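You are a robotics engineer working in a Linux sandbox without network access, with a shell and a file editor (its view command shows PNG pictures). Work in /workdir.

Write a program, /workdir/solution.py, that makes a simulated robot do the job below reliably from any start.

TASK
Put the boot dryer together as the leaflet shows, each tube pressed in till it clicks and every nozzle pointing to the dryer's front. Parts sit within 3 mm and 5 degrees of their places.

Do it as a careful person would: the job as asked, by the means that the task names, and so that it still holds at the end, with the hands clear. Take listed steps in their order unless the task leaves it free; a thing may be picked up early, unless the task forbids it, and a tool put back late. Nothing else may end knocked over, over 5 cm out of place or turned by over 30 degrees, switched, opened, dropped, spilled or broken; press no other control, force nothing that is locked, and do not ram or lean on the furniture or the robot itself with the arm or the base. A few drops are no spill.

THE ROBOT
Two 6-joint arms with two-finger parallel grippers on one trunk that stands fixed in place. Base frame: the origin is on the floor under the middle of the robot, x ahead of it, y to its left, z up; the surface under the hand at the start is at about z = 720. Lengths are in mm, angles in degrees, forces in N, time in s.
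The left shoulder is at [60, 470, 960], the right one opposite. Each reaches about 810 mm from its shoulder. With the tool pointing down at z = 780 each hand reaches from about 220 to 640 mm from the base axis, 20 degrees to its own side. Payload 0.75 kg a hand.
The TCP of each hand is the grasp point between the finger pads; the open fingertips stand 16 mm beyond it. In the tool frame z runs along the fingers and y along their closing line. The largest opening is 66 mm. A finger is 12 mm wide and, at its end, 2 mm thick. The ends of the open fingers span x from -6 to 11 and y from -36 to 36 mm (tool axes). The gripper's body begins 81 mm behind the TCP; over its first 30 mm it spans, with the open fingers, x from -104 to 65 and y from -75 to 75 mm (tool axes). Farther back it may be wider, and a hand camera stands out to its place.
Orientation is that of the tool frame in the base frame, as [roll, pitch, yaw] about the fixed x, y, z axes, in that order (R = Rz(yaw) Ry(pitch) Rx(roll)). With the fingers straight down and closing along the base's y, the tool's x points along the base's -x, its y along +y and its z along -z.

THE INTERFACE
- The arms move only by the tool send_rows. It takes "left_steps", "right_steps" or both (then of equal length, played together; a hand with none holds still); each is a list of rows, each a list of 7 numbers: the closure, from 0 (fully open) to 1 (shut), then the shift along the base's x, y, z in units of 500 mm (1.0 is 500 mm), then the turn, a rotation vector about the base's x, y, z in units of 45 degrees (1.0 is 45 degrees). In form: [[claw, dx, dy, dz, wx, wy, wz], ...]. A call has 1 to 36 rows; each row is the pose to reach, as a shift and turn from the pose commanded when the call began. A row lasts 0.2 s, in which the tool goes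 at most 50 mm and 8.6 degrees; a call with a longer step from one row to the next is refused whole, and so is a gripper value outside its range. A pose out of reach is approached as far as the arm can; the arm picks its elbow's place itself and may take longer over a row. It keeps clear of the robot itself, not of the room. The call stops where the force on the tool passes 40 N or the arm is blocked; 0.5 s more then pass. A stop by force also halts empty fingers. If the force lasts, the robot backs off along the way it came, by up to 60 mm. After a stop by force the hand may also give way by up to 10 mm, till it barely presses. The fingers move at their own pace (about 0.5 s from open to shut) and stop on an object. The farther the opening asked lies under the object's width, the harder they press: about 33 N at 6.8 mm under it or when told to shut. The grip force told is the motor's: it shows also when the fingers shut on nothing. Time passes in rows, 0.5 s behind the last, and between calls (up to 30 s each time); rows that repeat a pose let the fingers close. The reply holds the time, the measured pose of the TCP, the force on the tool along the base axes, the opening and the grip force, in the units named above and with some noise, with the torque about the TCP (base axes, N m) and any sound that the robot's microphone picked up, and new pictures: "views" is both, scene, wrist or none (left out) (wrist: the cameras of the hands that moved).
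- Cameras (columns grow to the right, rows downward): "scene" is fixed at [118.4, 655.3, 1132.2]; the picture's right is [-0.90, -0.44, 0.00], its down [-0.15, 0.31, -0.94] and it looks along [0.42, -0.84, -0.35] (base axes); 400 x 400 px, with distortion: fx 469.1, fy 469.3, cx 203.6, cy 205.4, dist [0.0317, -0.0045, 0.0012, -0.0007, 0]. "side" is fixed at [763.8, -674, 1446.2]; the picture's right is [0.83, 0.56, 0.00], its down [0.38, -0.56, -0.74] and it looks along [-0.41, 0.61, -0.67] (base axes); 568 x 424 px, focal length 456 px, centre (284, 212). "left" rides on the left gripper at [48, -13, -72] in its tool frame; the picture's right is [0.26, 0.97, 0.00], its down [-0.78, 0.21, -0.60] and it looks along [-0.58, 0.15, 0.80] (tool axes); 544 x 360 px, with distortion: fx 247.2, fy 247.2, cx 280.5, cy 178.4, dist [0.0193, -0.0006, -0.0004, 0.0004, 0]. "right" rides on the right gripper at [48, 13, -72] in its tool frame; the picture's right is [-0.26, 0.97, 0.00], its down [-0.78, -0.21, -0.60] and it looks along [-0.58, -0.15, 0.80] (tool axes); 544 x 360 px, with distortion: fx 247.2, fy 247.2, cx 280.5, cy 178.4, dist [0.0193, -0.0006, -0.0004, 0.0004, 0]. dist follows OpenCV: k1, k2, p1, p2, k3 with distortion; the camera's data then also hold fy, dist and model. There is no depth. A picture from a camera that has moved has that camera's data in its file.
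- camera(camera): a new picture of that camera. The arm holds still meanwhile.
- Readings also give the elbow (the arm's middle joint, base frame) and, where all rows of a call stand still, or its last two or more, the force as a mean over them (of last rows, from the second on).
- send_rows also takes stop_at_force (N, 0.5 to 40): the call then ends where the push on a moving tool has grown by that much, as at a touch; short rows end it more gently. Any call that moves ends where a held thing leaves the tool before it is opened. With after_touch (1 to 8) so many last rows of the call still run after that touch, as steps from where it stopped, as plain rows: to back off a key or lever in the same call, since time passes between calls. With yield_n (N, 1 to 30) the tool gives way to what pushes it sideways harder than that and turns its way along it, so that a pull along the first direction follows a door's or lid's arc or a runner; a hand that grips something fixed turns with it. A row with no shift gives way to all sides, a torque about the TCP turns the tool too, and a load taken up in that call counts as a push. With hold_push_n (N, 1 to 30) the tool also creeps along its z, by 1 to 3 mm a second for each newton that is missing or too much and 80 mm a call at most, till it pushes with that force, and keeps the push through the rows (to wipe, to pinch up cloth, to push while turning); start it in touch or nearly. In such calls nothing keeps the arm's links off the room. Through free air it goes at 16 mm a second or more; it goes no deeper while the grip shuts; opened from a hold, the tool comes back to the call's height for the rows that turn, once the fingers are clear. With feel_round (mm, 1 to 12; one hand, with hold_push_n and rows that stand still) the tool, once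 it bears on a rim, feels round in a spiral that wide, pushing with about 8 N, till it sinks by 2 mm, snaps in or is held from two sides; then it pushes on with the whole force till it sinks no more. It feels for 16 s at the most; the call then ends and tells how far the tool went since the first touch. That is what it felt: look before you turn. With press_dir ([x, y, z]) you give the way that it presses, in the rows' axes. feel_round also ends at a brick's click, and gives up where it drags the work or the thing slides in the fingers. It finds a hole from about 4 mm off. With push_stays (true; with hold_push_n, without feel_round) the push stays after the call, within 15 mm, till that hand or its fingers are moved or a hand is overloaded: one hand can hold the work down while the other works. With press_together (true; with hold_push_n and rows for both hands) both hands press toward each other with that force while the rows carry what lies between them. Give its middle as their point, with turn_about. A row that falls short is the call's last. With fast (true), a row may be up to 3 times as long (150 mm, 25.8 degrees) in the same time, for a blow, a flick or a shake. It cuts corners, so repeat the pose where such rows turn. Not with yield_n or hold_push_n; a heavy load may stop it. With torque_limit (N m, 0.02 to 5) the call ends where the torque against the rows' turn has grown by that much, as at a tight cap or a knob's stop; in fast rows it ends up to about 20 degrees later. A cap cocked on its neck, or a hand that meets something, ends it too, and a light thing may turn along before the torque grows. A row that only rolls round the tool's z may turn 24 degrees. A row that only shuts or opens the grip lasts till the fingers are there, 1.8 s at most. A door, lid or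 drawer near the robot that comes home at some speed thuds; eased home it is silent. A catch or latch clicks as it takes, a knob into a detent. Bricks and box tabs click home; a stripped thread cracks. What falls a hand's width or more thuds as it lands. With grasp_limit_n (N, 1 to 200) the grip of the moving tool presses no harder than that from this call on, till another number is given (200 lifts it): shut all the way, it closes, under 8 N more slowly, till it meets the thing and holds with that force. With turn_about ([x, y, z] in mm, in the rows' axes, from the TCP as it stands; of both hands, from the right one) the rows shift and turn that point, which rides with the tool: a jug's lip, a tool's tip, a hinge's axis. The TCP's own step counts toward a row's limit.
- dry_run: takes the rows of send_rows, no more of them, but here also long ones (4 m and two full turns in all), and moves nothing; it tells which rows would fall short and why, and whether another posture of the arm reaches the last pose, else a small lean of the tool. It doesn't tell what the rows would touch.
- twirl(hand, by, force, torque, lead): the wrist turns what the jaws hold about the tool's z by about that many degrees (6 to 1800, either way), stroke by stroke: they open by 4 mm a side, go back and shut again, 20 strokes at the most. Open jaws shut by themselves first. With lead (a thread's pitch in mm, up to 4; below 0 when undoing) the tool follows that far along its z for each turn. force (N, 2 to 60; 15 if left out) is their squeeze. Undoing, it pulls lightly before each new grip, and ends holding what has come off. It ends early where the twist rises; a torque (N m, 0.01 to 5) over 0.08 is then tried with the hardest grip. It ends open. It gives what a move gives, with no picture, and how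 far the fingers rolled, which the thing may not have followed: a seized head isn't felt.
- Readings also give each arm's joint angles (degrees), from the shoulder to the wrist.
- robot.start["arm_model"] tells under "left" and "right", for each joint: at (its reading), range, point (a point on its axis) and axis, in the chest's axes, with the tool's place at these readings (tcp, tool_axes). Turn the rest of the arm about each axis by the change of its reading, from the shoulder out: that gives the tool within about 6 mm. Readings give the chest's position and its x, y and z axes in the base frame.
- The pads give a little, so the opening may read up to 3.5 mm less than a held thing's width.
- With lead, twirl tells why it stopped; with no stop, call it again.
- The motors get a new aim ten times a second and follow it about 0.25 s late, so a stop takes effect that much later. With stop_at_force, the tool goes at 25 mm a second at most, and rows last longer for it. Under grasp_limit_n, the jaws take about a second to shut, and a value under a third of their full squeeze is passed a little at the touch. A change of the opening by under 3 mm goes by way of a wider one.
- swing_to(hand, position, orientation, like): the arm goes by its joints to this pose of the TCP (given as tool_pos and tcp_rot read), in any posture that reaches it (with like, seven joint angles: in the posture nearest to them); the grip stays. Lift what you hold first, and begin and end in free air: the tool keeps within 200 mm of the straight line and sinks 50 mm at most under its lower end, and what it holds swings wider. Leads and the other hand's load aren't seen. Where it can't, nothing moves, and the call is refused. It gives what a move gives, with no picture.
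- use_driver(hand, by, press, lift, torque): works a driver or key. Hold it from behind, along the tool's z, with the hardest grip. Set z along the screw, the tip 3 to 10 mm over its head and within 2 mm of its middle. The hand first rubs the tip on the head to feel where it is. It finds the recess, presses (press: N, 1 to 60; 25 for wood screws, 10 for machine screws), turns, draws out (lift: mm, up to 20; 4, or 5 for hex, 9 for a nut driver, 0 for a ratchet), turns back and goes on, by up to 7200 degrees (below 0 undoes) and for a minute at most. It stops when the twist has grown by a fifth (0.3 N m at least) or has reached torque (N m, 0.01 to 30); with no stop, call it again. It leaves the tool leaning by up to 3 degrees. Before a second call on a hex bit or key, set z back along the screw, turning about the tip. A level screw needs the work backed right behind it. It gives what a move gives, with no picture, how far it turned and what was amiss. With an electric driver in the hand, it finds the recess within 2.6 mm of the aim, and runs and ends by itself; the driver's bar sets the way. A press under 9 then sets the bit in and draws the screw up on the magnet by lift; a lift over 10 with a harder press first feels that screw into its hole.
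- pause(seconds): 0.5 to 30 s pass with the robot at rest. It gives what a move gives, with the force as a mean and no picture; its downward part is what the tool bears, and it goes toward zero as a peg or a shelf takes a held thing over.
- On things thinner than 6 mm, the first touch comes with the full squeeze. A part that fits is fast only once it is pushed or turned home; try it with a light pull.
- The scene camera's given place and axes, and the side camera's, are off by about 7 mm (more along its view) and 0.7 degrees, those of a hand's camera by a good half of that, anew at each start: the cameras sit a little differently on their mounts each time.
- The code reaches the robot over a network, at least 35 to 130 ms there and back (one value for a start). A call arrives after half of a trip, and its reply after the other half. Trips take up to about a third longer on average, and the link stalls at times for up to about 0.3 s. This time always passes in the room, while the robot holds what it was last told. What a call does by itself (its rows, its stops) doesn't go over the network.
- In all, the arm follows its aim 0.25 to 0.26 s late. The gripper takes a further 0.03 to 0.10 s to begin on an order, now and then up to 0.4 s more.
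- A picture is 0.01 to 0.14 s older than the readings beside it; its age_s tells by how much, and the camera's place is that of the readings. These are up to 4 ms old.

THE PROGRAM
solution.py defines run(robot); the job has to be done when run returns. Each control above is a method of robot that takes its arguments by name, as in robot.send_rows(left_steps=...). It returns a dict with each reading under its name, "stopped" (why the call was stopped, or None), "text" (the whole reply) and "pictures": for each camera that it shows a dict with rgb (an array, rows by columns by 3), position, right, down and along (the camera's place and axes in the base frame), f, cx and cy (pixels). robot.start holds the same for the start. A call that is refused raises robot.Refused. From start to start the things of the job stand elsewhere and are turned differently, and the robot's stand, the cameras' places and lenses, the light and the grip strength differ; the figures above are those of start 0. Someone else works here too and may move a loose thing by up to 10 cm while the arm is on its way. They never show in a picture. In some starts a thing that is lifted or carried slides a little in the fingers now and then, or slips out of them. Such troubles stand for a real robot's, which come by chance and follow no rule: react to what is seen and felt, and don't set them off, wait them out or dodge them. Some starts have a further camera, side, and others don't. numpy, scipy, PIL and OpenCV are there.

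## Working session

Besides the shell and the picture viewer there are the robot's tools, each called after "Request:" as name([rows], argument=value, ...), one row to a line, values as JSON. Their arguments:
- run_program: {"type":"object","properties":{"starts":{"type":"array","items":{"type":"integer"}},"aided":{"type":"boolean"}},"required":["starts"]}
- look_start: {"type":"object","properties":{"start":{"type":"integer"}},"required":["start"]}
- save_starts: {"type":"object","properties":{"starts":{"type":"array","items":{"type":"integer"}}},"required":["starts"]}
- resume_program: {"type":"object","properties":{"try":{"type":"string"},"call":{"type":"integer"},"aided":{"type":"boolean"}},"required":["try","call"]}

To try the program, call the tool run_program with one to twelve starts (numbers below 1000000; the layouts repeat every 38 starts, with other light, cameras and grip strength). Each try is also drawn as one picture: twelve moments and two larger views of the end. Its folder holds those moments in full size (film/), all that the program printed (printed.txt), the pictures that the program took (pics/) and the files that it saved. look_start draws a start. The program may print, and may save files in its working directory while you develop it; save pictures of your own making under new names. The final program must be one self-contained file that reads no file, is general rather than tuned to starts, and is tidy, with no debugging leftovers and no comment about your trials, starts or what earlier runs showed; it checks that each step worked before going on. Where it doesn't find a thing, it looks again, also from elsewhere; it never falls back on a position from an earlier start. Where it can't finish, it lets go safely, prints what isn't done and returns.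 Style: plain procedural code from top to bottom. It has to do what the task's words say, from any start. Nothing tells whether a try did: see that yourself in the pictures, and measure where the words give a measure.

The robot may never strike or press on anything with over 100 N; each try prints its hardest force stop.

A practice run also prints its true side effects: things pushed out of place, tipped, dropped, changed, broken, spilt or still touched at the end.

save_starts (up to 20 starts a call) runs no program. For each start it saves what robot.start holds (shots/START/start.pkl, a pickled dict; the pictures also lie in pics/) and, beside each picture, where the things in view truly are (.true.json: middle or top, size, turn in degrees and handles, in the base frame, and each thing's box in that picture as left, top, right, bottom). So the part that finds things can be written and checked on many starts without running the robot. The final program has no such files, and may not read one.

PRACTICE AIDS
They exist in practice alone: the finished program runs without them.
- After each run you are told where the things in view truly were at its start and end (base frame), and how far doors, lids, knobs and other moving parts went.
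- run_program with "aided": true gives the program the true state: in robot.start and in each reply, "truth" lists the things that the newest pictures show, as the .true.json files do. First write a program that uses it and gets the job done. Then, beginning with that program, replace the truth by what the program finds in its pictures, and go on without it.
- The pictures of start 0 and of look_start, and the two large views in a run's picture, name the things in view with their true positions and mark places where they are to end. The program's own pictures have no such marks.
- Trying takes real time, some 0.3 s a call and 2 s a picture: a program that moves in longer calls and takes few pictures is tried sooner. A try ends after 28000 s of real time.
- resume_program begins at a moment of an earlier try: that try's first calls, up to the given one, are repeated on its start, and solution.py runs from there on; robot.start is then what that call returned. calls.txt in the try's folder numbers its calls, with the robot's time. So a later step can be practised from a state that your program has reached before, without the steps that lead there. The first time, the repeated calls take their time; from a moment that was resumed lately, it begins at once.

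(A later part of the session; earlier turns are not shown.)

Request:
run_program(starts=[138,139,140,141,142,143,144,145,146,147,148,149])

```text
start 138: the program ran to its end; ended at 627 s after 499 calls; force stops 0; side effects: none; picture: runs/035_start138/film.png
truly, at the start (base frame, mm): orange nozzle middle [411.0, -255.0, 781.0], turned -55.0 degrees; orange nozzle middle [302.0, -365.0, 781.0], turned -30.0 degrees; teal nozzle middle [420.0, -344.0, 774.0], turned -140.0 degrees; teal nozzle middle [303.0, -242.0, 774.0], turned -115.0 degrees; long dryer tube middle [425.0, 290.0, 809.0], turned -90.0 degrees; long dryer tube middle [310.0, 185.0, 809.0], turned -90.0 degrees; short dryer tube middle [425.0, 185.0, 777.0], turned -90.0 degrees; short dryer tube middle [310.0, 290.0, 777.0], turned -90.0 degrees; boot dryer base middle [370.0, -30.0, 769.0], turned -90.0 degrees; boot dryer work board middle [340.0, -30.0, 735.0], turned -90.0 degrees; leaflet middle [646.0, 45.0, 853.0], turned -92.0 degrees
truly, at the end (base frame, mm): orange nozzle middle [396.0, -104.0, 978.0], turned -91.0 degrees; orange nozzle middle [396.0, 46.0, 978.0], turned -89.0 degrees; teal nozzle middle [323.0, 16.0, 905.0], turned -91.0 degrees; teal nozzle middle [323.0, -74.0, 905.0], turned -89.0 degrees; long dryer tube middle [413.0, -104.0, 869.0], turned -58.0 degrees; long dryer tube middle [413.0, 46.0, 869.0], turned 141.0 degrees; short dryer tube middle [331.0, -74.0, 836.0], turned -6.0 degrees; short dryer tube middle [331.0, 16.0, 836.0], turned 21.0 degrees

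start 139: the program ran to its end; ended at 467 s after 370 calls; force stops 0; side effects: none; picture: runs/035_start139/film.png
truly, at the start (base frame, mm): orange nozzle middle [511.0, -355.0, 781.0], turned -55.0 degrees; orange nozzle middle [402.0, -465.0, 781.0], turned -30.0 degrees; teal nozzle middle [520.0, -444.0, 774.0], turned -140.0 degrees; teal nozzle middle [403.0, -342.0, 774.0], turned -115.0 degrees; long dryer tube middle [525.0, 190.0, 809.0], turned -90.0 degrees; long dryer tube middle [410.0, 85.0, 809.0], turned -90.0 degrees; short dryer tube middle [525.0, 85.0, 777.0], turned -90.0 degrees; short dryer tube middle [410.0, 190.0, 777.0], turned -90.0 degrees; boot dryer base middle [470.0, -130.0, 769.0], turned -90.0 degrees; boot dryer work board middle [440.0, -130.0, 735.0], turned -90.0 degrees
truly, at the end (base frame, mm): orange nozzle middle [495.0, -205.0, 978.0], turned -89.0 degrees; orange nozzle middle [495.0, -54.0, 978.0], turned -91.0 degrees; teal nozzle middle [423.0, -84.0, 905.0], turned -89.0 degrees; teal nozzle middle [422.0, -175.0, 905.0], turned -90.0 degrees; long dryer tube middle [512.0, -55.0, 869.0], turned -19.0 degrees; long dryer tube middle [512.0, -205.0, 869.0], turned -49.0 degrees; short dryer tube middle [430.0, -85.0, 836.0], turned -116.0 degrees; short dryer tube middle [430.0, -175.0, 836.0], turned -39.0 degrees

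start 140: the program ran to its end; ended at 566 s after 409 calls; force stops 0; side effects: none; picture: runs/035_start140/film.png
truly, at the start (base frame, mm): orange nozzle middle [411.0, -205.0, 781.0], turned -55.0 degrees; orange nozzle middle [302.0, -315.0, 781.0], turned -30.0 degrees; teal nozzle middle [420.0, -294.0, 774.0], turned -140.0 degrees; teal nozzle middle [303.0, -192.0, 774.0], turned -115.0 degrees; long dryer tube middle [407.0, 319.0, 810.0], turned 151.0 degrees; long dryer tube middle [310.0, 235.0, 809.0], turned -90.0 degrees; short dryer tube middle [425.0, 235.0, 777.0], turned -90.0 degrees; short dryer tube middle [310.0, 340.0, 777.0], turned -90.0 degrees; boot dryer base middle [370.0, 20.0, 769.0], turned -90.0 degrees; boot dryer work board middle [340.0, 20.0, 735.0], turned -90.0 degrees; leaflet middle [616.0, 32.0, 853.0], turned -91.0 degrees
truly, at the end (base frame, mm): orange nozzle middle [396.0, -55.0, 978.0], turned -90.0 degrees; orange nozzle middle [396.0, 96.0, 978.0], turned -92.0 degrees; teal nozzle middle [323.0, 65.0, 905.0], turned -89.0 degrees; teal nozzle middle [323.0, -25.0, 905.0], turned -90.0 degrees; long dryer tube middle [412.0, -55.0, 869.0], turned 169.0 degrees; long dryer tube middle [413.0, 95.0, 869.0], turned 90.0 degrees; short dryer tube middle [330.0, -25.0, 836.0], turned -3.0 degrees; short dryer tube middle [330.0, 65.0, 836.0], turned 14.0 degrees

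start 141: the program ran to its end; ended at 528 s after 363 calls; force stops 0; side effects: none; picture: runs/035_start141/film.png
truly, at the start (base frame, mm): orange nozzle middle [461.0, -205.0, 781.0], turned -55.0 degrees; orange nozzle middle [352.0, -315.0, 781.0], turned -30.0 degrees; teal nozzle middle [470.0, -294.0, 774.0], turned -140.0 degrees; teal nozzle middle [353.0, -192.0, 774.0], turned -115.0 degrees; long dryer tube middle [455.0, 321.0, 810.0], turned 150.0 degrees; long dryer tube middle [360.0, 235.0, 809.0], turned -90.0 degrees; short dryer tube middle [475.0, 235.0, 777.0], turned -90.0 degrees; short dryer tube middle [360.0, 340.0, 777.0], turned -90.0 degrees; boot dryer base middle [420.0, 20.0, 769.0], turned -90.0 degrees; boot dryer work board middle [390.0, 20.0, 735.0], turned -90.0 degrees; leaflet middle [701.0, -11.0, 853.0], turned -95.0 degrees
truly, at the end (base frame, mm): orange nozzle middle [446.0, -54.0, 978.0], turned -90.0 degrees; orange nozzle middle [445.0, 95.0, 978.0], turned -89.0 degrees; teal nozzle middle [372.0, -25.0, 905.0], turned -89.0 degrees; teal nozzle middle [372.0, 65.0, 905.0], turned -90.0 degrees; long dryer tube middle [462.0, -55.0, 869.0], turned 165.0 degrees; long dryer tube middle [462.0, 95.0, 869.0], turned 99.0 degrees; short dryer tube middle [380.0, -25.0, 836.0], turned 4.0 degrees; short dryer tube middle [380.0, 65.0, 836.0], turned 14.0 degrees

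start 142: the program ran to its end; ended at 763 s after 542 calls; force stops 0; side effects: none; picture: runs/035_start142/film.png
truly, at the start (base frame, mm): orange nozzle middle [561.0, -254.0, 781.0], turned -55.0 degrees; orange nozzle middle [452.0, -364.0, 781.0], turned -30.0 degrees; teal nozzle middle [570.0, -344.0, 774.0], turned -140.0 degrees; teal nozzle middle [453.0, -242.0, 774.0], turned -115.0 degrees; long dryer tube middle [575.0, 290.0, 809.0], turned -90.0 degrees; long dryer tube middle [460.0, 185.0, 809.0], turned -90.0 degrees; short dryer tube middle [575.0, 185.0, 777.0], turned -90.0 degrees; short dryer tube middle [460.0, 290.0, 777.0], turned -90.0 degrees; boot dryer base middle [520.0, -30.0, 769.0], turned -90.0 degrees; boot dryer work board middle [490.0, -30.0, 735.0], turned -90.0 degrees
truly, at the end (base frame, mm): orange nozzle middle [545.0, -103.0, 978.0], turned -91.0 degrees; orange nozzle middle [545.0, 46.0, 978.0], turned -89.0 degrees; teal nozzle middle [472.0, -73.0, 905.0], turned -91.0 degrees; teal nozzle middle [472.0, 16.0, 905.0], turned -89.0 degrees; long dryer tube middle [562.0, -104.0, 869.0], turned 26.0 degrees; long dryer tube middle [562.0, 46.0, 869.0], turned -180.0 degrees; short dryer tube middle [480.0, 16.0, 836.0], turned -26.0 degrees; short dryer tube middle [480.0, -74.0, 836.0], turned -150.0 degrees

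start 143: the program ran to its end; ended at 602 s after 478 calls; force stops 0; side effects: none; picture: runs/035_start143/film.png
truly, at the start (base frame, mm): orange nozzle middle [561.0, -204.0, 781.0], turned -55.0 degrees; orange nozzle middle [452.0, -314.0, 781.0], turned -30.0 degrees; teal nozzle middle [570.0, -294.0, 774.0], turned -140.0 degrees; teal nozzle middle [453.0, -192.0, 774.0], turned -115.0 degrees; long dryer tube middle [575.0, 340.0, 809.0], turned -90.0 degrees; long dryer tube middle [460.0, 235.0, 809.0], turned -90.0 degrees; short dryer tube middle [575.0, 235.0, 777.0], turned -90.0 degrees; short dryer tube middle [460.0, 340.0, 777.0], turned -90.0 degrees; boot dryer base middle [520.0, 20.0, 769.0], turned -90.0 degrees; boot dryer work board middle [490.0, 20.0, 735.0], turned -90.0 degrees
truly, at the end (base frame, mm): orange nozzle middle [546.0, -55.0, 978.0], turned -90.0 degrees; orange nozzle middle [546.0, 95.0, 978.0], turned -89.0 degrees; teal nozzle middle [473.0, -25.0, 905.0], turned -90.0 degrees; teal nozzle middle [473.0, 66.0, 905.0], turned -91.0 degrees; long dryer tube middle [562.0, -55.0, 869.0], turned -39.0 degrees; long dryer tube middle [562.0, 95.0, 869.0], turned -177.0 degrees; short dryer tube middle [480.0, 65.0, 836.0], turned -37.0 degrees; short dryer tube middle [480.0, -25.0, 836.0], turned -143.0 degrees

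start 144: the program ran to its end; ended at 566 s after 418 calls; force stops 0; side effects: none; picture: runs/035_start144/film.png
truly, at the start (base frame, mm): orange nozzle middle [511.0, -205.0, 781.0], turned -55.0 degrees; orange nozzle middle [402.0, -315.0, 781.0], turned -30.0 degrees; teal nozzle middle [520.0, -294.0, 774.0], turned -140.0 degrees; teal nozzle middle [403.0, -192.0, 774.0], turned -115.0 degrees; long dryer tube middle [505.0, 320.0, 810.0], turned 64.0 degrees; long dryer tube middle [410.0, 235.0, 809.0], turned -90.0 degrees; short dryer tube middle [525.0, 235.0, 777.0], turned -90.0 degrees; short dryer tube middle [410.0, 340.0, 777.0], turned -90.0 degrees; boot dryer base middle [470.0, 20.0, 769.0], turned -90.0 degrees; boot dryer work board middle [440.0, 20.0, 735.0], turned -90.0 degrees; leaflet middle [710.0, 49.0, 853.0], turned -90.0 degrees
truly, at the end (base frame, mm): orange nozzle middle [495.0, -55.0, 978.0], turned -90.0 degrees; orange nozzle middle [495.0, 96.0, 978.0], turned -91.0 degrees; teal nozzle middle [422.0, -25.0, 905.0], turned -90.0 degrees; teal nozzle middle [422.0, 65.0, 905.0], turned -90.0 degrees; long dryer tube middle [512.0, -55.0, 869.0], turned 91.0 degrees; long dryer tube middle [511.0, 95.0, 869.0], turned -93.0 degrees; short dryer tube middle [430.0, 65.0, 836.0], turned -35.0 degrees; short dryer tube middle [430.0, -25.0, 836.0], turned 1.0 degrees

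start 145: the program ran to its end; ended at 671 s after 489 calls; force stops 0; side effects: none; picture: runs/035_start145/film.png
truly, at the start (base frame, mm): orange nozzle middle [561.0, -155.0, 781.0], turned -55.0 degrees; orange nozzle middle [452.0, -265.0, 781.0], turned -30.0 degrees; teal nozzle middle [570.0, -244.0, 774.0], turned -140.0 degrees; teal nozzle middle [453.0, -142.0, 774.0], turned -115.0 degrees; long dryer tube middle [575.0, 390.0, 809.0], turned -90.0 degrees; long dryer tube middle [460.0, 285.0, 809.0], turned -90.0 degrees; short dryer tube middle [575.0, 285.0, 777.0], turned -90.0 degrees; short dryer tube middle [460.0, 390.0, 777.0], turned -90.0 degrees; boot dryer base middle [520.0, 70.0, 769.0], turned -90.0 degrees; boot dryer work board middle [490.0, 70.0, 735.0], turned -90.0 degrees
truly, at the end (base frame, mm): orange nozzle middle [546.0, -5.0, 978.0], turned -90.0 degrees; orange nozzle middle [546.0, 145.0, 978.0], turned -90.0 degrees; teal nozzle middle [473.0, 25.0, 905.0], turned -89.0 degrees; teal nozzle middle [473.0, 115.0, 905.0], turned -89.0 degrees; long dryer tube middle [562.0, -5.0, 869.0], turned -92.0 degrees; long dryer tube middle [563.0, 145.0, 869.0], turned -92.0 degrees; short dryer tube middle [481.0, 115.0, 836.0], turned -34.0 degrees; short dryer tube middle [481.0, 25.0, 836.0], turned -2.0 degrees

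start 146: the program ran to its end; ended at 595 s after 442 calls; force stops 0; side effects: none; picture: runs/035_start146/film.png
truly, at the start (base frame, mm): orange nozzle middle [461.0, -154.0, 781.0], turned -55.0 degrees; orange nozzle middle [352.0, -264.0, 781.0], turned -30.0 degrees; teal nozzle middle [470.0, -244.0, 774.0], turned -140.0 degrees; teal nozzle middle [353.0, -142.0, 774.0], turned -115.0 degrees; long dryer tube middle [475.0, 390.0, 809.0], turned -90.0 degrees; long dryer tube middle [360.0, 285.0, 809.0], turned -90.0 degrees; short dryer tube middle [475.0, 285.0, 777.0], turned -90.0 degrees; short dryer tube middle [360.0, 390.0, 777.0], turned -90.0 degrees; boot dryer base middle [420.0, 70.0, 769.0], turned -90.0 degrees; boot dryer work board middle [390.0, 70.0, 735.0], turned -90.0 degrees; leaflet middle [676.0, 146.0, 853.0], turned -91.0 degrees
truly, at the end (base frame, mm): orange nozzle middle [446.0, -5.0, 978.0], turned -90.0 degrees; orange nozzle middle [446.0, 145.0, 978.0], turned -89.0 degrees; teal nozzle middle [373.0, 26.0, 905.0], turned -90.0 degrees; teal nozzle middle [373.0, 115.0, 905.0], turned -91.0 degrees; long dryer tube middle [462.0, -5.0, 869.0], turned -82.0 degrees; long dryer tube middle [462.0, 145.0, 869.0], turned 105.0 degrees; short dryer tube middle [380.0, 25.0, 836.0], turned 5.0 degrees; short dryer tube middle [380.0, 115.0, 836.0], turned -174.0 degrees

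start 147: the program ran to its end; ended at 756 s after 518 calls; force stops 0; side effects: none; picture: runs/035_start147/film.png
truly, at the start (base frame, mm): orange nozzle middle [461.0, -155.0, 781.0], turned -55.0 degrees; orange nozzle middle [352.0, -265.0, 781.0], turned -30.0 degrees; teal nozzle middle [470.0, -244.0, 774.0], turned -140.0 degrees; teal nozzle middle [353.0, -142.0, 774.0], turned -115.0 degrees; long dryer tube middle [475.0, 390.0, 809.0], turned -90.0 degrees; long dryer tube middle [360.0, 285.0, 809.0], turned -90.0 degrees; short dryer tube middle [475.0, 285.0, 777.0], turned -90.0 degrees; short dryer tube middle [360.0, 390.0, 777.0], turned -90.0 degrees; boot dryer base middle [420.0, 70.0, 769.0], turned -90.0 degrees; boot dryer work board middle [390.0, 70.0, 735.0], turned -90.0 degrees; leaflet middle [703.0, 22.0, 853.0], turned -84.0 degrees
truly, at the end (base frame, mm): orange nozzle middle [446.0, -5.0, 978.0], turned -90.0 degrees; orange nozzle middle [446.0, 145.0, 978.0], turned -90.0 degrees; teal nozzle middle [373.0, 26.0, 905.0], turned -90.0 degrees; teal nozzle middle [373.0, 115.0, 905.0], turned -92.0 degrees; long dryer tube middle [463.0, -5.0, 869.0], turned -70.0 degrees; long dryer tube middle [463.0, 145.0, 869.0], turned -134.0 degrees; short dryer tube middle [381.0, 25.0, 836.0], turned 7.0 degrees; short dryer tube middle [381.0, 115.0, 836.0], turned 15.0 degrees

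start 148: the program ran to its end; ended at 494 s after 378 calls; force stops 0; side effects: none; picture: runs/035_start148/film.png
truly, at the start (base frame, mm): orange nozzle middle [511.0, -255.0, 781.0], turned -55.0 degrees; orange nozzle middle [402.0, -365.0, 781.0], turned -30.0 degrees; teal nozzle middle [520.0, -344.0, 774.0], turned -140.0 degrees; teal nozzle middle [403.0, -242.0, 774.0], turned -115.0 degrees; long dryer tube middle [525.0, 290.0, 809.0], turned -90.0 degrees; long dryer tube middle [410.0, 185.0, 809.0], turned -90.0 degrees; short dryer tube middle [525.0, 185.0, 777.0], turned -90.0 degrees; short dryer tube middle [429.0, 271.0, 777.0], turned 62.0 degrees; boot dryer base middle [470.0, -30.0, 769.0], turned -90.0 degrees; boot dryer work board middle [440.0, -30.0, 735.0], turned -90.0 degrees
truly, at the end (base frame, mm): orange nozzle middle [495.0, -106.0, 978.0], turned -88.0 degrees; orange nozzle middle [496.0, 45.0, 978.0], turned -89.0 degrees; teal nozzle middle [423.0, -75.0, 905.0], turned -90.0 degrees; teal nozzle middle [423.0, 15.0, 905.0], turned -89.0 degrees; long dryer tube middle [513.0, -105.0, 869.0], turned -59.0 degrees; long dryer tube middle [513.0, 45.0, 869.0], turned 176.0 degrees; short dryer tube middle [431.0, 15.0, 836.0], turned -47.0 degrees; short dryer tube middle [431.0, -75.0, 836.0], turned 130.0 degrees

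start 149: the program ran to its end; ended at 624 s after 485 calls; force stops 0; side effects: none; picture: runs/035_start149/film.png
truly, at the start (base frame, mm): orange nozzle middle [461.0, -155.0, 781.0], turned -55.0 degrees; orange nozzle middle [361.0, -221.0, 781.0], turned -23.0 degrees; teal nozzle middle [470.0, -244.0, 774.0], turned -140.0 degrees; teal nozzle middle [353.0, -142.0, 774.0], turned -115.0 degrees; long dryer tube middle [475.0, 390.0, 809.0], turned -90.0 degrees; long dryer tube middle [360.0, 285.0, 809.0], turned -90.0 degrees; short dryer tube middle [475.0, 285.0, 777.0], turned -90.0 degrees; short dryer tube middle [360.0, 390.0, 777.0], turned -90.0 degrees; boot dryer base middle [420.0, 70.0, 769.0], turned -90.0 degrees; boot dryer work board middle [390.0, 70.0, 735.0], turned -90.0 degrees; leaflet middle [685.0, -43.0, 853.0], turned -93.0 degrees
truly, at the end (base frame, mm): orange nozzle middle [446.0, -5.0, 978.0], turned -90.0 degrees; orange nozzle middle [446.0, 145.0, 978.0], turned -89.0 degrees; teal nozzle middle [373.0, 25.0, 905.0], turned -90.0 degrees; teal nozzle middle [373.0, 115.0, 905.0], turned -91.0 degrees; long dryer tube middle [463.0, -5.0, 869.0], turned -78.0 degrees; long dryer tube middle [463.0, 145.0, 869.0], turned 100.0 degrees; short dryer tube middle [381.0, 25.0, 836.0], turned 2.0 degrees; short dryer tube middle [381.0, 115.0, 836.0], turned 13.0 degrees
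```

```bash
cd /workdir; for d in runs/035_*; do echo "$d: [$(cat $d/printed.txt)]"; done; cmp solution.py runs/035_start138/solution.py && echo same; wc solution.py; sed -n 1,30p solution.py
```

```text
runs/035_start138: []
runs/035_start139: []
runs/035_start140: []
runs/035_start141: []
runs/035_start142: []
runs/035_start143: []
runs/035_start144: []
runs/035_start145: []
runs/035_start146: []
runs/035_start147: []
runs/035_start148: []
runs/035_start149: []
same
 1752 10830 84209 solution.py
"""Puts the boot dryer together in the leaflet's order: long tubes, orange nozzles, short tubes, teal nozzles.

Models of the board, the base and the parts are fitted to the edges in the hand cameras' pictures. Each
picture corrects the arm's calibration, the things' poses and the way in which a held part lies in the fingers.

All planning is done in the work board's frame: the origin lies on the mat under the middle of the
dryer's base, x points to the dryer's back, y to the robot's left, z up. Units: mm, degrees, N.
"""
import cv2
import numpy as np
from numpy.linalg import inv, norm
from scipy.linalg import block_diag
from scipy.spatial.transform import Rotation

# ---------------------------------------------------------------- poses

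UP = np.array([0.0, 0.0, 1.0])


def unit(v):
    return v / np.maximum(norm(v, axis=-1, keepdims=True), 1e-9)


def turn(vector):
    return Rotation.from_rotvec(vector, degrees=True).as_matrix()


def turn_vector(matrix):
    return Rotation.from_matrix(matrix).as_rotvec(degrees=True)
```

View /workdir/runs/035_start149/film.png

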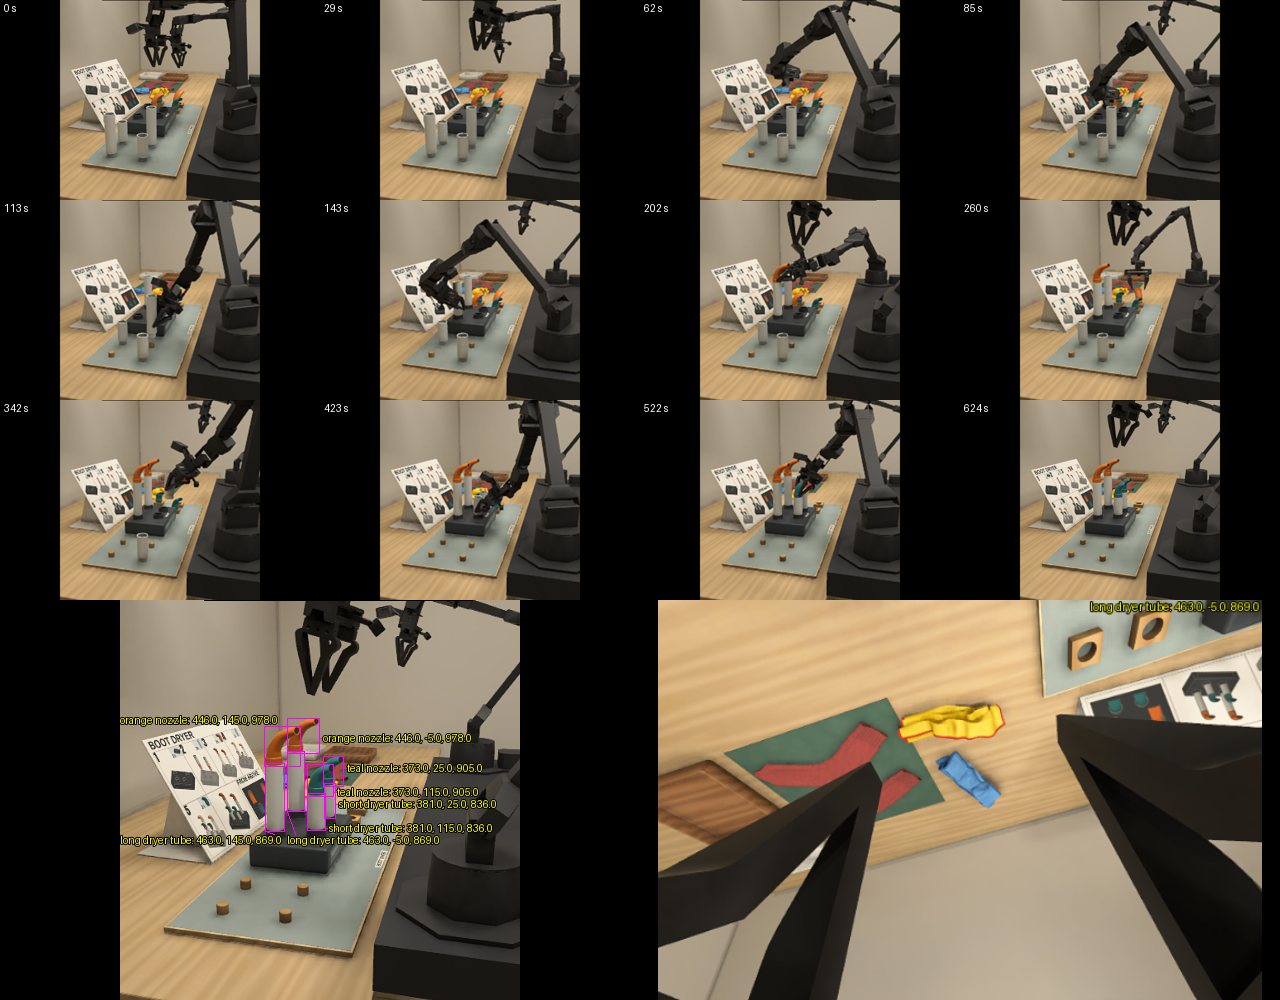

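Request:
run_program(starts=[150,151,152,153,154,155,156,157,158,159,160,161])

```text
start 150: the program ran to its end; ended at 523 s after 388 calls; force stops 0; side effects: none; picture: runs/036_start150/film.png
truly, at the start (base frame, mm): orange nozzle middle [411.0, -354.0, 781.0], turned -55.0 degrees; orange nozzle middle [302.0, -464.0, 781.0], turned -30.0 degrees; teal nozzle middle [420.0, -444.0, 774.0], turned -140.0 degrees; teal nozzle middle [303.0, -342.0, 774.0], turned -115.0 degrees; long dryer tube middle [425.0, 190.0, 809.0], turned -90.0 degrees; long dryer tube middle [290.0, 65.0, 810.0], turned -100.0 degrees; short dryer tube middle [425.0, 85.0, 777.0], turned -90.0 degrees; short dryer tube middle [310.0, 190.0, 777.0], turned -90.0 degrees; boot dryer base middle [370.0, -130.0, 769.0], turned -90.0 degrees; boot dryer work board middle [340.0, -130.0, 735.0], turned -90.0 degrees; leaflet middle [651.0, -150.0, 853.0], turned -98.0 degrees
truly, at the end (base frame, mm): orange nozzle middle [395.0, -205.0, 978.0], turned -90.0 degrees; orange nozzle middle [396.0, -54.0, 978.0], turned -91.0 degrees; teal nozzle middle [322.0, -85.0, 905.0], turned -90.0 degrees; teal nozzle middle [323.0, -174.0, 905.0], turned -90.0 degrees; long dryer tube middle [412.0, -55.0, 869.0], turned 0.0 degrees; long dryer tube middle [412.0, -205.0, 869.0], turned -99.0 degrees; short dryer tube middle [330.0, -85.0, 836.0], turned -104.0 degrees; short dryer tube middle [330.0, -175.0, 836.0], turned 9.0 degrees

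start 151: the program ran to its end; ended at 489 s after 367 calls; force stops 0; side effects: none; picture: runs/036_start151/film.png
truly, at the start (base frame, mm): orange nozzle middle [511.0, -305.0, 781.0], turned -55.0 degrees; orange nozzle middle [402.0, -415.0, 781.0], turned -30.0 degrees; teal nozzle middle [520.0, -394.0, 774.0], turned -140.0 degrees; teal nozzle middle [403.0, -292.0, 774.0], turned -115.0 degrees; long dryer tube middle [525.0, 240.0, 809.0], turned -90.0 degrees; long dryer tube middle [410.0, 135.0, 809.0], turned -90.0 degrees; short dryer tube middle [525.0, 135.0, 777.0], turned -90.0 degrees; short dryer tube middle [410.0, 240.0, 777.0], turned -90.0 degrees; boot dryer base middle [470.0, -80.0, 769.0], turned -90.0 degrees; boot dryer work board middle [440.0, -80.0, 735.0], turned -90.0 degrees; leaflet middle [742.0, -175.0, 853.0], turned -98.0 degrees; yellow duster middle [585.0, -648.0, 740.0]
truly, at the end (base frame, mm): orange nozzle middle [496.0, -155.0, 978.0], turned -89.0 degrees; orange nozzle middle [496.0, -5.0, 978.0], turned -89.0 degrees; teal nozzle middle [423.0, -35.0, 905.0], turned -89.0 degrees; teal nozzle middle [423.0, -125.0, 905.0], turned -90.0 degrees; long dryer tube middle [512.0, -5.0, 869.0], turned -23.0 degrees; long dryer tube middle [512.0, -155.0, 869.0], turned -38.0 degrees; short dryer tube middle [430.0, -35.0, 836.0], turned -102.0 degrees; short dryer tube middle [430.0, -125.0, 836.0], turned 4.0 degrees

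start 152: the program ran to its end; ended at 500 s after 378 calls; force stops 0; side effects: none; picture: runs/036_start152/film.png
truly, at the start (base frame, mm): orange nozzle middle [511.0, -305.0, 781.0], turned -55.0 degrees; orange nozzle middle [402.0, -415.0, 781.0], turned -30.0 degrees; teal nozzle middle [520.0, -394.0, 774.0], turned -140.0 degrees; teal nozzle middle [403.0, -292.0, 774.0], turned -115.0 degrees; long dryer tube middle [525.0, 240.0, 809.0], turned -90.0 degrees; long dryer tube middle [378.0, 135.0, 809.0], turned -122.0 degrees; short dryer tube middle [525.0, 135.0, 777.0], turned -90.0 degrees; short dryer tube middle [410.0, 240.0, 777.0], turned -90.0 degrees; boot dryer base middle [470.0, -80.0, 769.0], turned -90.0 degrees; boot dryer work board middle [440.0, -80.0, 735.0], turned -90.0 degrees
truly, at the end (base frame, mm): orange nozzle middle [496.0, -155.0, 978.0], turned -90.0 degrees; orange nozzle middle [496.0, -5.0, 978.0], turned -90.0 degrees; teal nozzle middle [423.0, -125.0, 905.0], turned -90.0 degrees; teal nozzle middle [423.0, -35.0, 905.0], turned -89.0 degrees; long dryer tube middle [513.0, -5.0, 869.0], turned -18.0 degrees; long dryer tube middle [513.0, -155.0, 869.0], turned -99.0 degrees; short dryer tube middle [431.0, -35.0, 836.0], turned -29.0 degrees; short dryer tube middle [431.0, -125.0, 836.0], turned -19.0 degrees

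start 153: the program ran to its end; ended at 651 s after 456 calls; force stops 0; side effects: none; picture: runs/036_start153/film.png
truly, at the start (base frame, mm): orange nozzle middle [511.0, -154.0, 781.0], turned -55.0 degrees; orange nozzle middle [402.0, -264.0, 781.0], turned -30.0 degrees; teal nozzle middle [520.0, -244.0, 774.0], turned -140.0 degrees; teal nozzle middle [403.0, -142.0, 774.0], turned -115.0 degrees; long dryer tube middle [525.0, 390.0, 809.0], turned -90.0 degrees; long dryer tube middle [323.0, 201.0, 749.0], turned -47.0 degrees; short dryer tube middle [525.0, 285.0, 777.0], turned -90.0 degrees; short dryer tube middle [410.0, 390.0, 777.0], turned -90.0 degrees; boot dryer base middle [470.0, 70.0, 769.0], turned -90.0 degrees; boot dryer work board middle [440.0, 70.0, 735.0], turned -90.0 degrees
truly, at the end (base frame, mm): orange nozzle middle [495.0, -5.0, 978.0], turned -89.0 degrees; orange nozzle middle [495.0, 145.0, 978.0], turned -89.0 degrees; teal nozzle middle [422.0, 26.0, 905.0], turned -90.0 degrees; teal nozzle middle [423.0, 116.0, 905.0], turned -91.0 degrees; long dryer tube middle [512.0, -4.0, 869.0], turned -89.0 degrees; long dryer tube middle [512.0, 146.0, 869.0], turned -55.0 degrees; short dryer tube middle [430.0, 116.0, 836.0], turned -35.0 degrees; short dryer tube middle [430.0, 26.0, 836.0], turned -3.0 degrees

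start 154: the program ran to its end; ended at 476 s after 377 calls; force stops 0; side effects: none; picture: runs/036_start154/film.png
truly, at the start (base frame, mm): orange nozzle middle [461.0, -305.0, 781.0], turned -55.0 degrees; orange nozzle middle [352.0, -415.0, 781.0], turned -30.0 degrees; teal nozzle middle [470.0, -394.0, 774.0], turned -140.0 degrees; teal nozzle middle [353.0, -292.0, 774.0], turned -115.0 degrees; long dryer tube middle [475.0, 240.0, 809.0], turned -90.0 degrees; long dryer tube middle [360.0, 135.0, 809.0], turned -90.0 degrees; short dryer tube middle [475.0, 135.0, 777.0], turned -90.0 degrees; short dryer tube middle [360.0, 240.0, 777.0], turned -90.0 degrees; boot dryer base middle [420.0, -80.0, 769.0], turned -90.0 degrees; boot dryer work board middle [390.0, -80.0, 735.0], turned -90.0 degrees; leaflet middle [687.0, -119.0, 853.0], turned -92.0 degrees
truly, at the end (base frame, mm): orange nozzle middle [445.0, -155.0, 978.0], turned -90.0 degrees; orange nozzle middle [446.0, -5.0, 978.0], turned -90.0 degrees; teal nozzle middle [373.0, -35.0, 905.0], turned -90.0 degrees; teal nozzle middle [372.0, -125.0, 905.0], turned -90.0 degrees; long dryer tube middle [462.0, -5.0, 869.0], turned -3.0 degrees; long dryer tube middle [462.0, -155.0, 869.0], turned -39.0 degrees; short dryer tube middle [380.0, -35.0, 836.0], turned -101.0 degrees; short dryer tube middle [380.0, -125.0, 836.0], turned -165.0 degrees

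start 155: the program ran to its end; ended at 460 s after 361 calls; force stops 0; side effects: none; picture: runs/036_start155/film.png
truly, at the start (base frame, mm): orange nozzle middle [461.0, -255.0, 781.0], turned -55.0 degrees; orange nozzle middle [352.0, -365.0, 781.0], turned -30.0 degrees; teal nozzle middle [470.0, -344.0, 774.0], turned -140.0 degrees; teal nozzle middle [353.0, -242.0, 774.0], turned -115.0 degrees; long dryer tube middle [475.0, 290.0, 809.0], turned -90.0 degrees; long dryer tube middle [360.0, 185.0, 809.0], turned -90.0 degrees; short dryer tube middle [475.0, 185.0, 777.0], turned -90.0 degrees; short dryer tube middle [360.0, 290.0, 777.0], turned -90.0 degrees; boot dryer base middle [420.0, -30.0, 769.0], turned -90.0 degrees; boot dryer work board middle [390.0, -30.0, 735.0], turned -90.0 degrees; leaflet middle [674.0, -107.0, 853.0], turned -93.0 degrees
truly, at the end (base frame, mm): orange nozzle middle [445.0, -105.0, 978.0], turned -89.0 degrees; orange nozzle middle [446.0, 45.0, 978.0], turned -89.0 degrees; teal nozzle middle [373.0, -74.0, 905.0], turned -90.0 degrees; teal nozzle middle [372.0, 15.0, 905.0], turned -90.0 degrees; long dryer tube middle [462.0, -105.0, 869.0], turned -64.0 degrees; long dryer tube middle [462.0, 45.0, 869.0], turned -92.0 degrees; short dryer tube middle [380.0, 15.0, 836.0], turned -102.0 degrees; short dryer tube middle [380.0, -75.0, 836.0], turned 13.0 degrees

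start 156: the program ran to its end; ended at 527 s after 397 calls; force stops 0; side effects: none; picture: runs/036_start156/film.png
truly, at the start (base frame, mm): orange nozzle middle [511.0, -205.0, 781.0], turned -55.0 degrees; orange nozzle middle [402.0, -315.0, 781.0], turned -30.0 degrees; teal nozzle middle [520.0, -294.0, 774.0], turned -140.0 degrees; teal nozzle middle [403.0, -192.0, 774.0], turned -115.0 degrees; long dryer tube middle [525.0, 340.0, 809.0], turned -90.0 degrees; long dryer tube middle [410.0, 235.0, 809.0], turned -90.0 degrees; short dryer tube middle [525.0, 235.0, 777.0], turned -90.0 degrees; short dryer tube middle [410.0, 340.0, 777.0], turned -90.0 degrees; boot dryer base middle [470.0, 20.0, 769.0], turned -90.0 degrees; boot dryer work board middle [440.0, 20.0, 735.0], turned -90.0 degrees; leaflet middle [747.0, 35.0, 853.0], turned -84.0 degrees
truly, at the end (base frame, mm): orange nozzle middle [496.0, -54.0, 978.0], turned -90.0 degrees; orange nozzle middle [495.0, 95.0, 978.0], turned -88.0 degrees; teal nozzle middle [423.0, -24.0, 905.0], turned -89.0 degrees; teal nozzle middle [423.0, 65.0, 905.0], turned -89.0 degrees; long dryer tube middle [513.0, -55.0, 869.0], turned -85.0 degrees; long dryer tube middle [512.0, 95.0, 869.0], turned -92.0 degrees; short dryer tube middle [430.0, 65.0, 836.0], turned -37.0 degrees; short dryer tube middle [431.0, -25.0, 836.0], turned 11.0 degrees

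start 157: the program ran to its end; ended at 595 s after 465 calls; force stops 0; side effects: none; picture: runs/036_start157/film.png
truly, at the start (base frame, mm): orange nozzle middle [411.0, -205.0, 781.0], turned -55.0 degrees; orange nozzle middle [302.0, -315.0, 781.0], turned -30.0 degrees; teal nozzle middle [420.0, -294.0, 774.0], turned -140.0 degrees; teal nozzle middle [303.0, -192.0, 774.0], turned -115.0 degrees; long dryer tube middle [425.0, 340.0, 809.0], turned -90.0 degrees; long dryer tube middle [310.0, 235.0, 809.0], turned -90.0 degrees; short dryer tube middle [425.0, 235.0, 777.0], turned -90.0 degrees; short dryer tube middle [310.0, 340.0, 777.0], turned -90.0 degrees; boot dryer base middle [370.0, 20.0, 769.0], turned -90.0 degrees; boot dryer work board middle [340.0, 20.0, 735.0], turned -90.0 degrees; leaflet middle [637.0, -4.0, 853.0], turned -85.0 degrees
truly, at the end (base frame, mm): orange nozzle middle [396.0, -55.0, 978.0], turned -90.0 degrees; orange nozzle middle [396.0, 96.0, 978.0], turned -90.0 degrees; teal nozzle middle [323.0, 65.0, 905.0], turned -90.0 degrees; teal nozzle middle [323.0, -25.0, 905.0], turned -90.0 degrees; long dryer tube middle [413.0, -55.0, 869.0], turned -79.0 degrees; long dryer tube middle [412.0, 95.0, 869.0], turned 90.0 degrees; short dryer tube middle [330.0, -25.0, 836.0], turned -5.0 degrees; short dryer tube middle [330.0, 65.0, 836.0], turned -154.0 degrees; yellow duster middle [485.0, -548.0, 740.0]

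start 158: the program ran to its end; ended at 606 s after 464 calls; force stops 0; side effects: none; picture: runs/036_start158/film.png
truly, at the start (base frame, mm): orange nozzle middle [561.0, -255.0, 781.0], turned -55.0 degrees; orange nozzle middle [452.0, -365.0, 781.0], turned -30.0 degrees; teal nozzle middle [570.0, -344.0, 774.0], turned -140.0 degrees; teal nozzle middle [453.0, -242.0, 774.0], turned -115.0 degrees; long dryer tube middle [575.0, 290.0, 809.0], turned -90.0 degrees; long dryer tube middle [460.0, 185.0, 809.0], turned -90.0 degrees; short dryer tube middle [575.0, 185.0, 777.0], turned -90.0 degrees; short dryer tube middle [460.0, 290.0, 777.0], turned -90.0 degrees; boot dryer base middle [520.0, -30.0, 769.0], turned -90.0 degrees; boot dryer work board middle [490.0, -30.0, 735.0], turned -90.0 degrees
truly, at the end (base frame, mm): orange nozzle middle [546.0, -105.0, 978.0], turned -90.0 degrees; orange nozzle middle [546.0, 45.0, 978.0], turned -89.0 degrees; teal nozzle middle [473.0, -75.0, 905.0], turned -90.0 degrees; teal nozzle middle [473.0, 15.0, 905.0], turned -90.0 degrees; long dryer tube middle [562.0, -105.0, 869.0], turned -22.0 degrees; long dryer tube middle [562.0, 45.0, 869.0], turned 179.0 degrees; short dryer tube middle [480.0, 15.0, 836.0], turned -27.0 degrees; short dryer tube middle [480.0, -75.0, 836.0], turned -5.0 degrees

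start 159: the program ran to its end; ended at 595 s after 470 calls; force stops 0; side effects: none; picture: runs/036_start159/film.png
truly, at the start (base frame, mm): orange nozzle middle [511.0, -255.0, 781.0], turned -55.0 degrees; orange nozzle middle [337.0, -312.0, 749.0], turned -81.0 degrees; teal nozzle middle [520.0, -344.0, 774.0], turned -140.0 degrees; teal nozzle middle [403.0, -242.0, 774.0], turned -115.0 degrees; long dryer tube middle [525.0, 290.0, 809.0], turned -90.0 degrees; long dryer tube middle [410.0, 185.0, 809.0], turned -90.0 degrees; short dryer tube middle [525.0, 185.0, 777.0], turned -90.0 degrees; short dryer tube middle [410.0, 290.0, 777.0], turned -90.0 degrees; boot dryer base middle [470.0, -30.0, 769.0], turned -90.0 degrees; boot dryer work board middle [440.0, -30.0, 735.0], turned -90.0 degrees; leaflet middle [729.0, 69.0, 853.0], turned -89.0 degrees
truly, at the end (base frame, mm): orange nozzle middle [496.0, -105.0, 978.0], turned -90.0 degrees; orange nozzle middle [497.0, 44.0, 978.0], turned -90.0 degrees; teal nozzle middle [423.0, -75.0, 905.0], turned -90.0 degrees; teal nozzle middle [424.0, 15.0, 905.0], turned -90.0 degrees; long dryer tube middle [513.0, -106.0, 869.0], turned -68.0 degrees; long dryer tube middle [513.0, 44.0, 869.0], turned -176.0 degrees; short dryer tube middle [431.0, 15.0, 836.0], turned -38.0 degrees; short dryer tube middle [431.0, -75.0, 836.0], turned -154.0 degrees

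start 160: the program ran to its end; ended at 479 s after 360 calls; force stops 0; side effects: none; picture: runs/036_start160/film.png
truly, at the start (base frame, mm): orange nozzle middle [461.0, -305.0, 781.0], turned -55.0 degrees; orange nozzle middle [352.0, -415.0, 781.0], turned -30.0 degrees; teal nozzle middle [470.0, -394.0, 774.0], turned -140.0 degrees; teal nozzle middle [353.0, -292.0, 774.0], turned -115.0 degrees; long dryer tube middle [475.0, 240.0, 809.0], turned -90.0 degrees; long dryer tube middle [360.0, 135.0, 809.0], turned -90.0 degrees; short dryer tube middle [475.0, 135.0, 777.0], turned -90.0 degrees; short dryer tube middle [360.0, 240.0, 777.0], turned -90.0 degrees; boot dryer base middle [420.0, -80.0, 769.0], turned -90.0 degrees; boot dryer work board middle [390.0, -80.0, 735.0], turned -90.0 degrees; leaflet middle [680.0, -150.0, 853.0], turned -94.0 degrees
truly, at the end (base frame, mm): orange nozzle middle [446.0, -155.0, 978.0], turned -91.0 degrees; orange nozzle middle [446.0, -5.0, 978.0], turned -91.0 degrees; teal nozzle middle [373.0, -35.0, 905.0], turned -90.0 degrees; teal nozzle middle [373.0, -125.0, 905.0], turned -89.0 degrees; long dryer tube middle [463.0, -5.0, 869.0], turned 1.0 degrees; long dryer tube middle [462.0, -155.0, 869.0], turned -37.0 degrees; short dryer tube middle [380.0, -35.0, 836.0], turned -106.0 degrees; short dryer tube middle [380.0, -125.0, 836.0], turned -165.0 degrees

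start 161: the program ran to its end; ended at 458 s after 368 calls; force stops 0; side effects: none; picture: runs/036_start161/film.png
truly, at the start (base frame, mm): orange nozzle middle [461.0, -255.0, 781.0], turned -55.0 degrees; orange nozzle middle [352.0, -365.0, 781.0], turned -30.0 degrees; teal nozzle middle [470.0, -344.0, 774.0], turned -140.0 degrees; teal nozzle middle [353.0, -242.0, 774.0], turned -115.0 degrees; long dryer tube middle [475.0, 290.0, 809.0], turned -90.0 degrees; long dryer tube middle [360.0, 185.0, 809.0], turned -90.0 degrees; short dryer tube middle [475.0, 185.0, 777.0], turned -90.0 degrees; short dryer tube middle [360.0, 290.0, 777.0], turned -90.0 degrees; boot dryer base middle [420.0, -30.0, 769.0], turned -90.0 degrees; boot dryer work board middle [390.0, -30.0, 735.0], turned -90.0 degrees
truly, at the end (base frame, mm): orange nozzle middle [445.0, -105.0, 978.0], turned -90.0 degrees; orange nozzle middle [446.0, 44.0, 978.0], turned -88.0 degrees; teal nozzle middle [373.0, -75.0, 905.0], turned -90.0 degrees; teal nozzle middle [373.0, 15.0, 905.0], turned -90.0 degrees; long dryer tube middle [462.0, -105.0, 869.0], turned -60.0 degrees; long dryer tube middle [462.0, 45.0, 869.0], turned -89.0 degrees; short dryer tube middle [380.0, 15.0, 836.0], turned -47.0 degrees; short dryer tube middle [380.0, -75.0, 836.0], turned 14.0 degrees
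```

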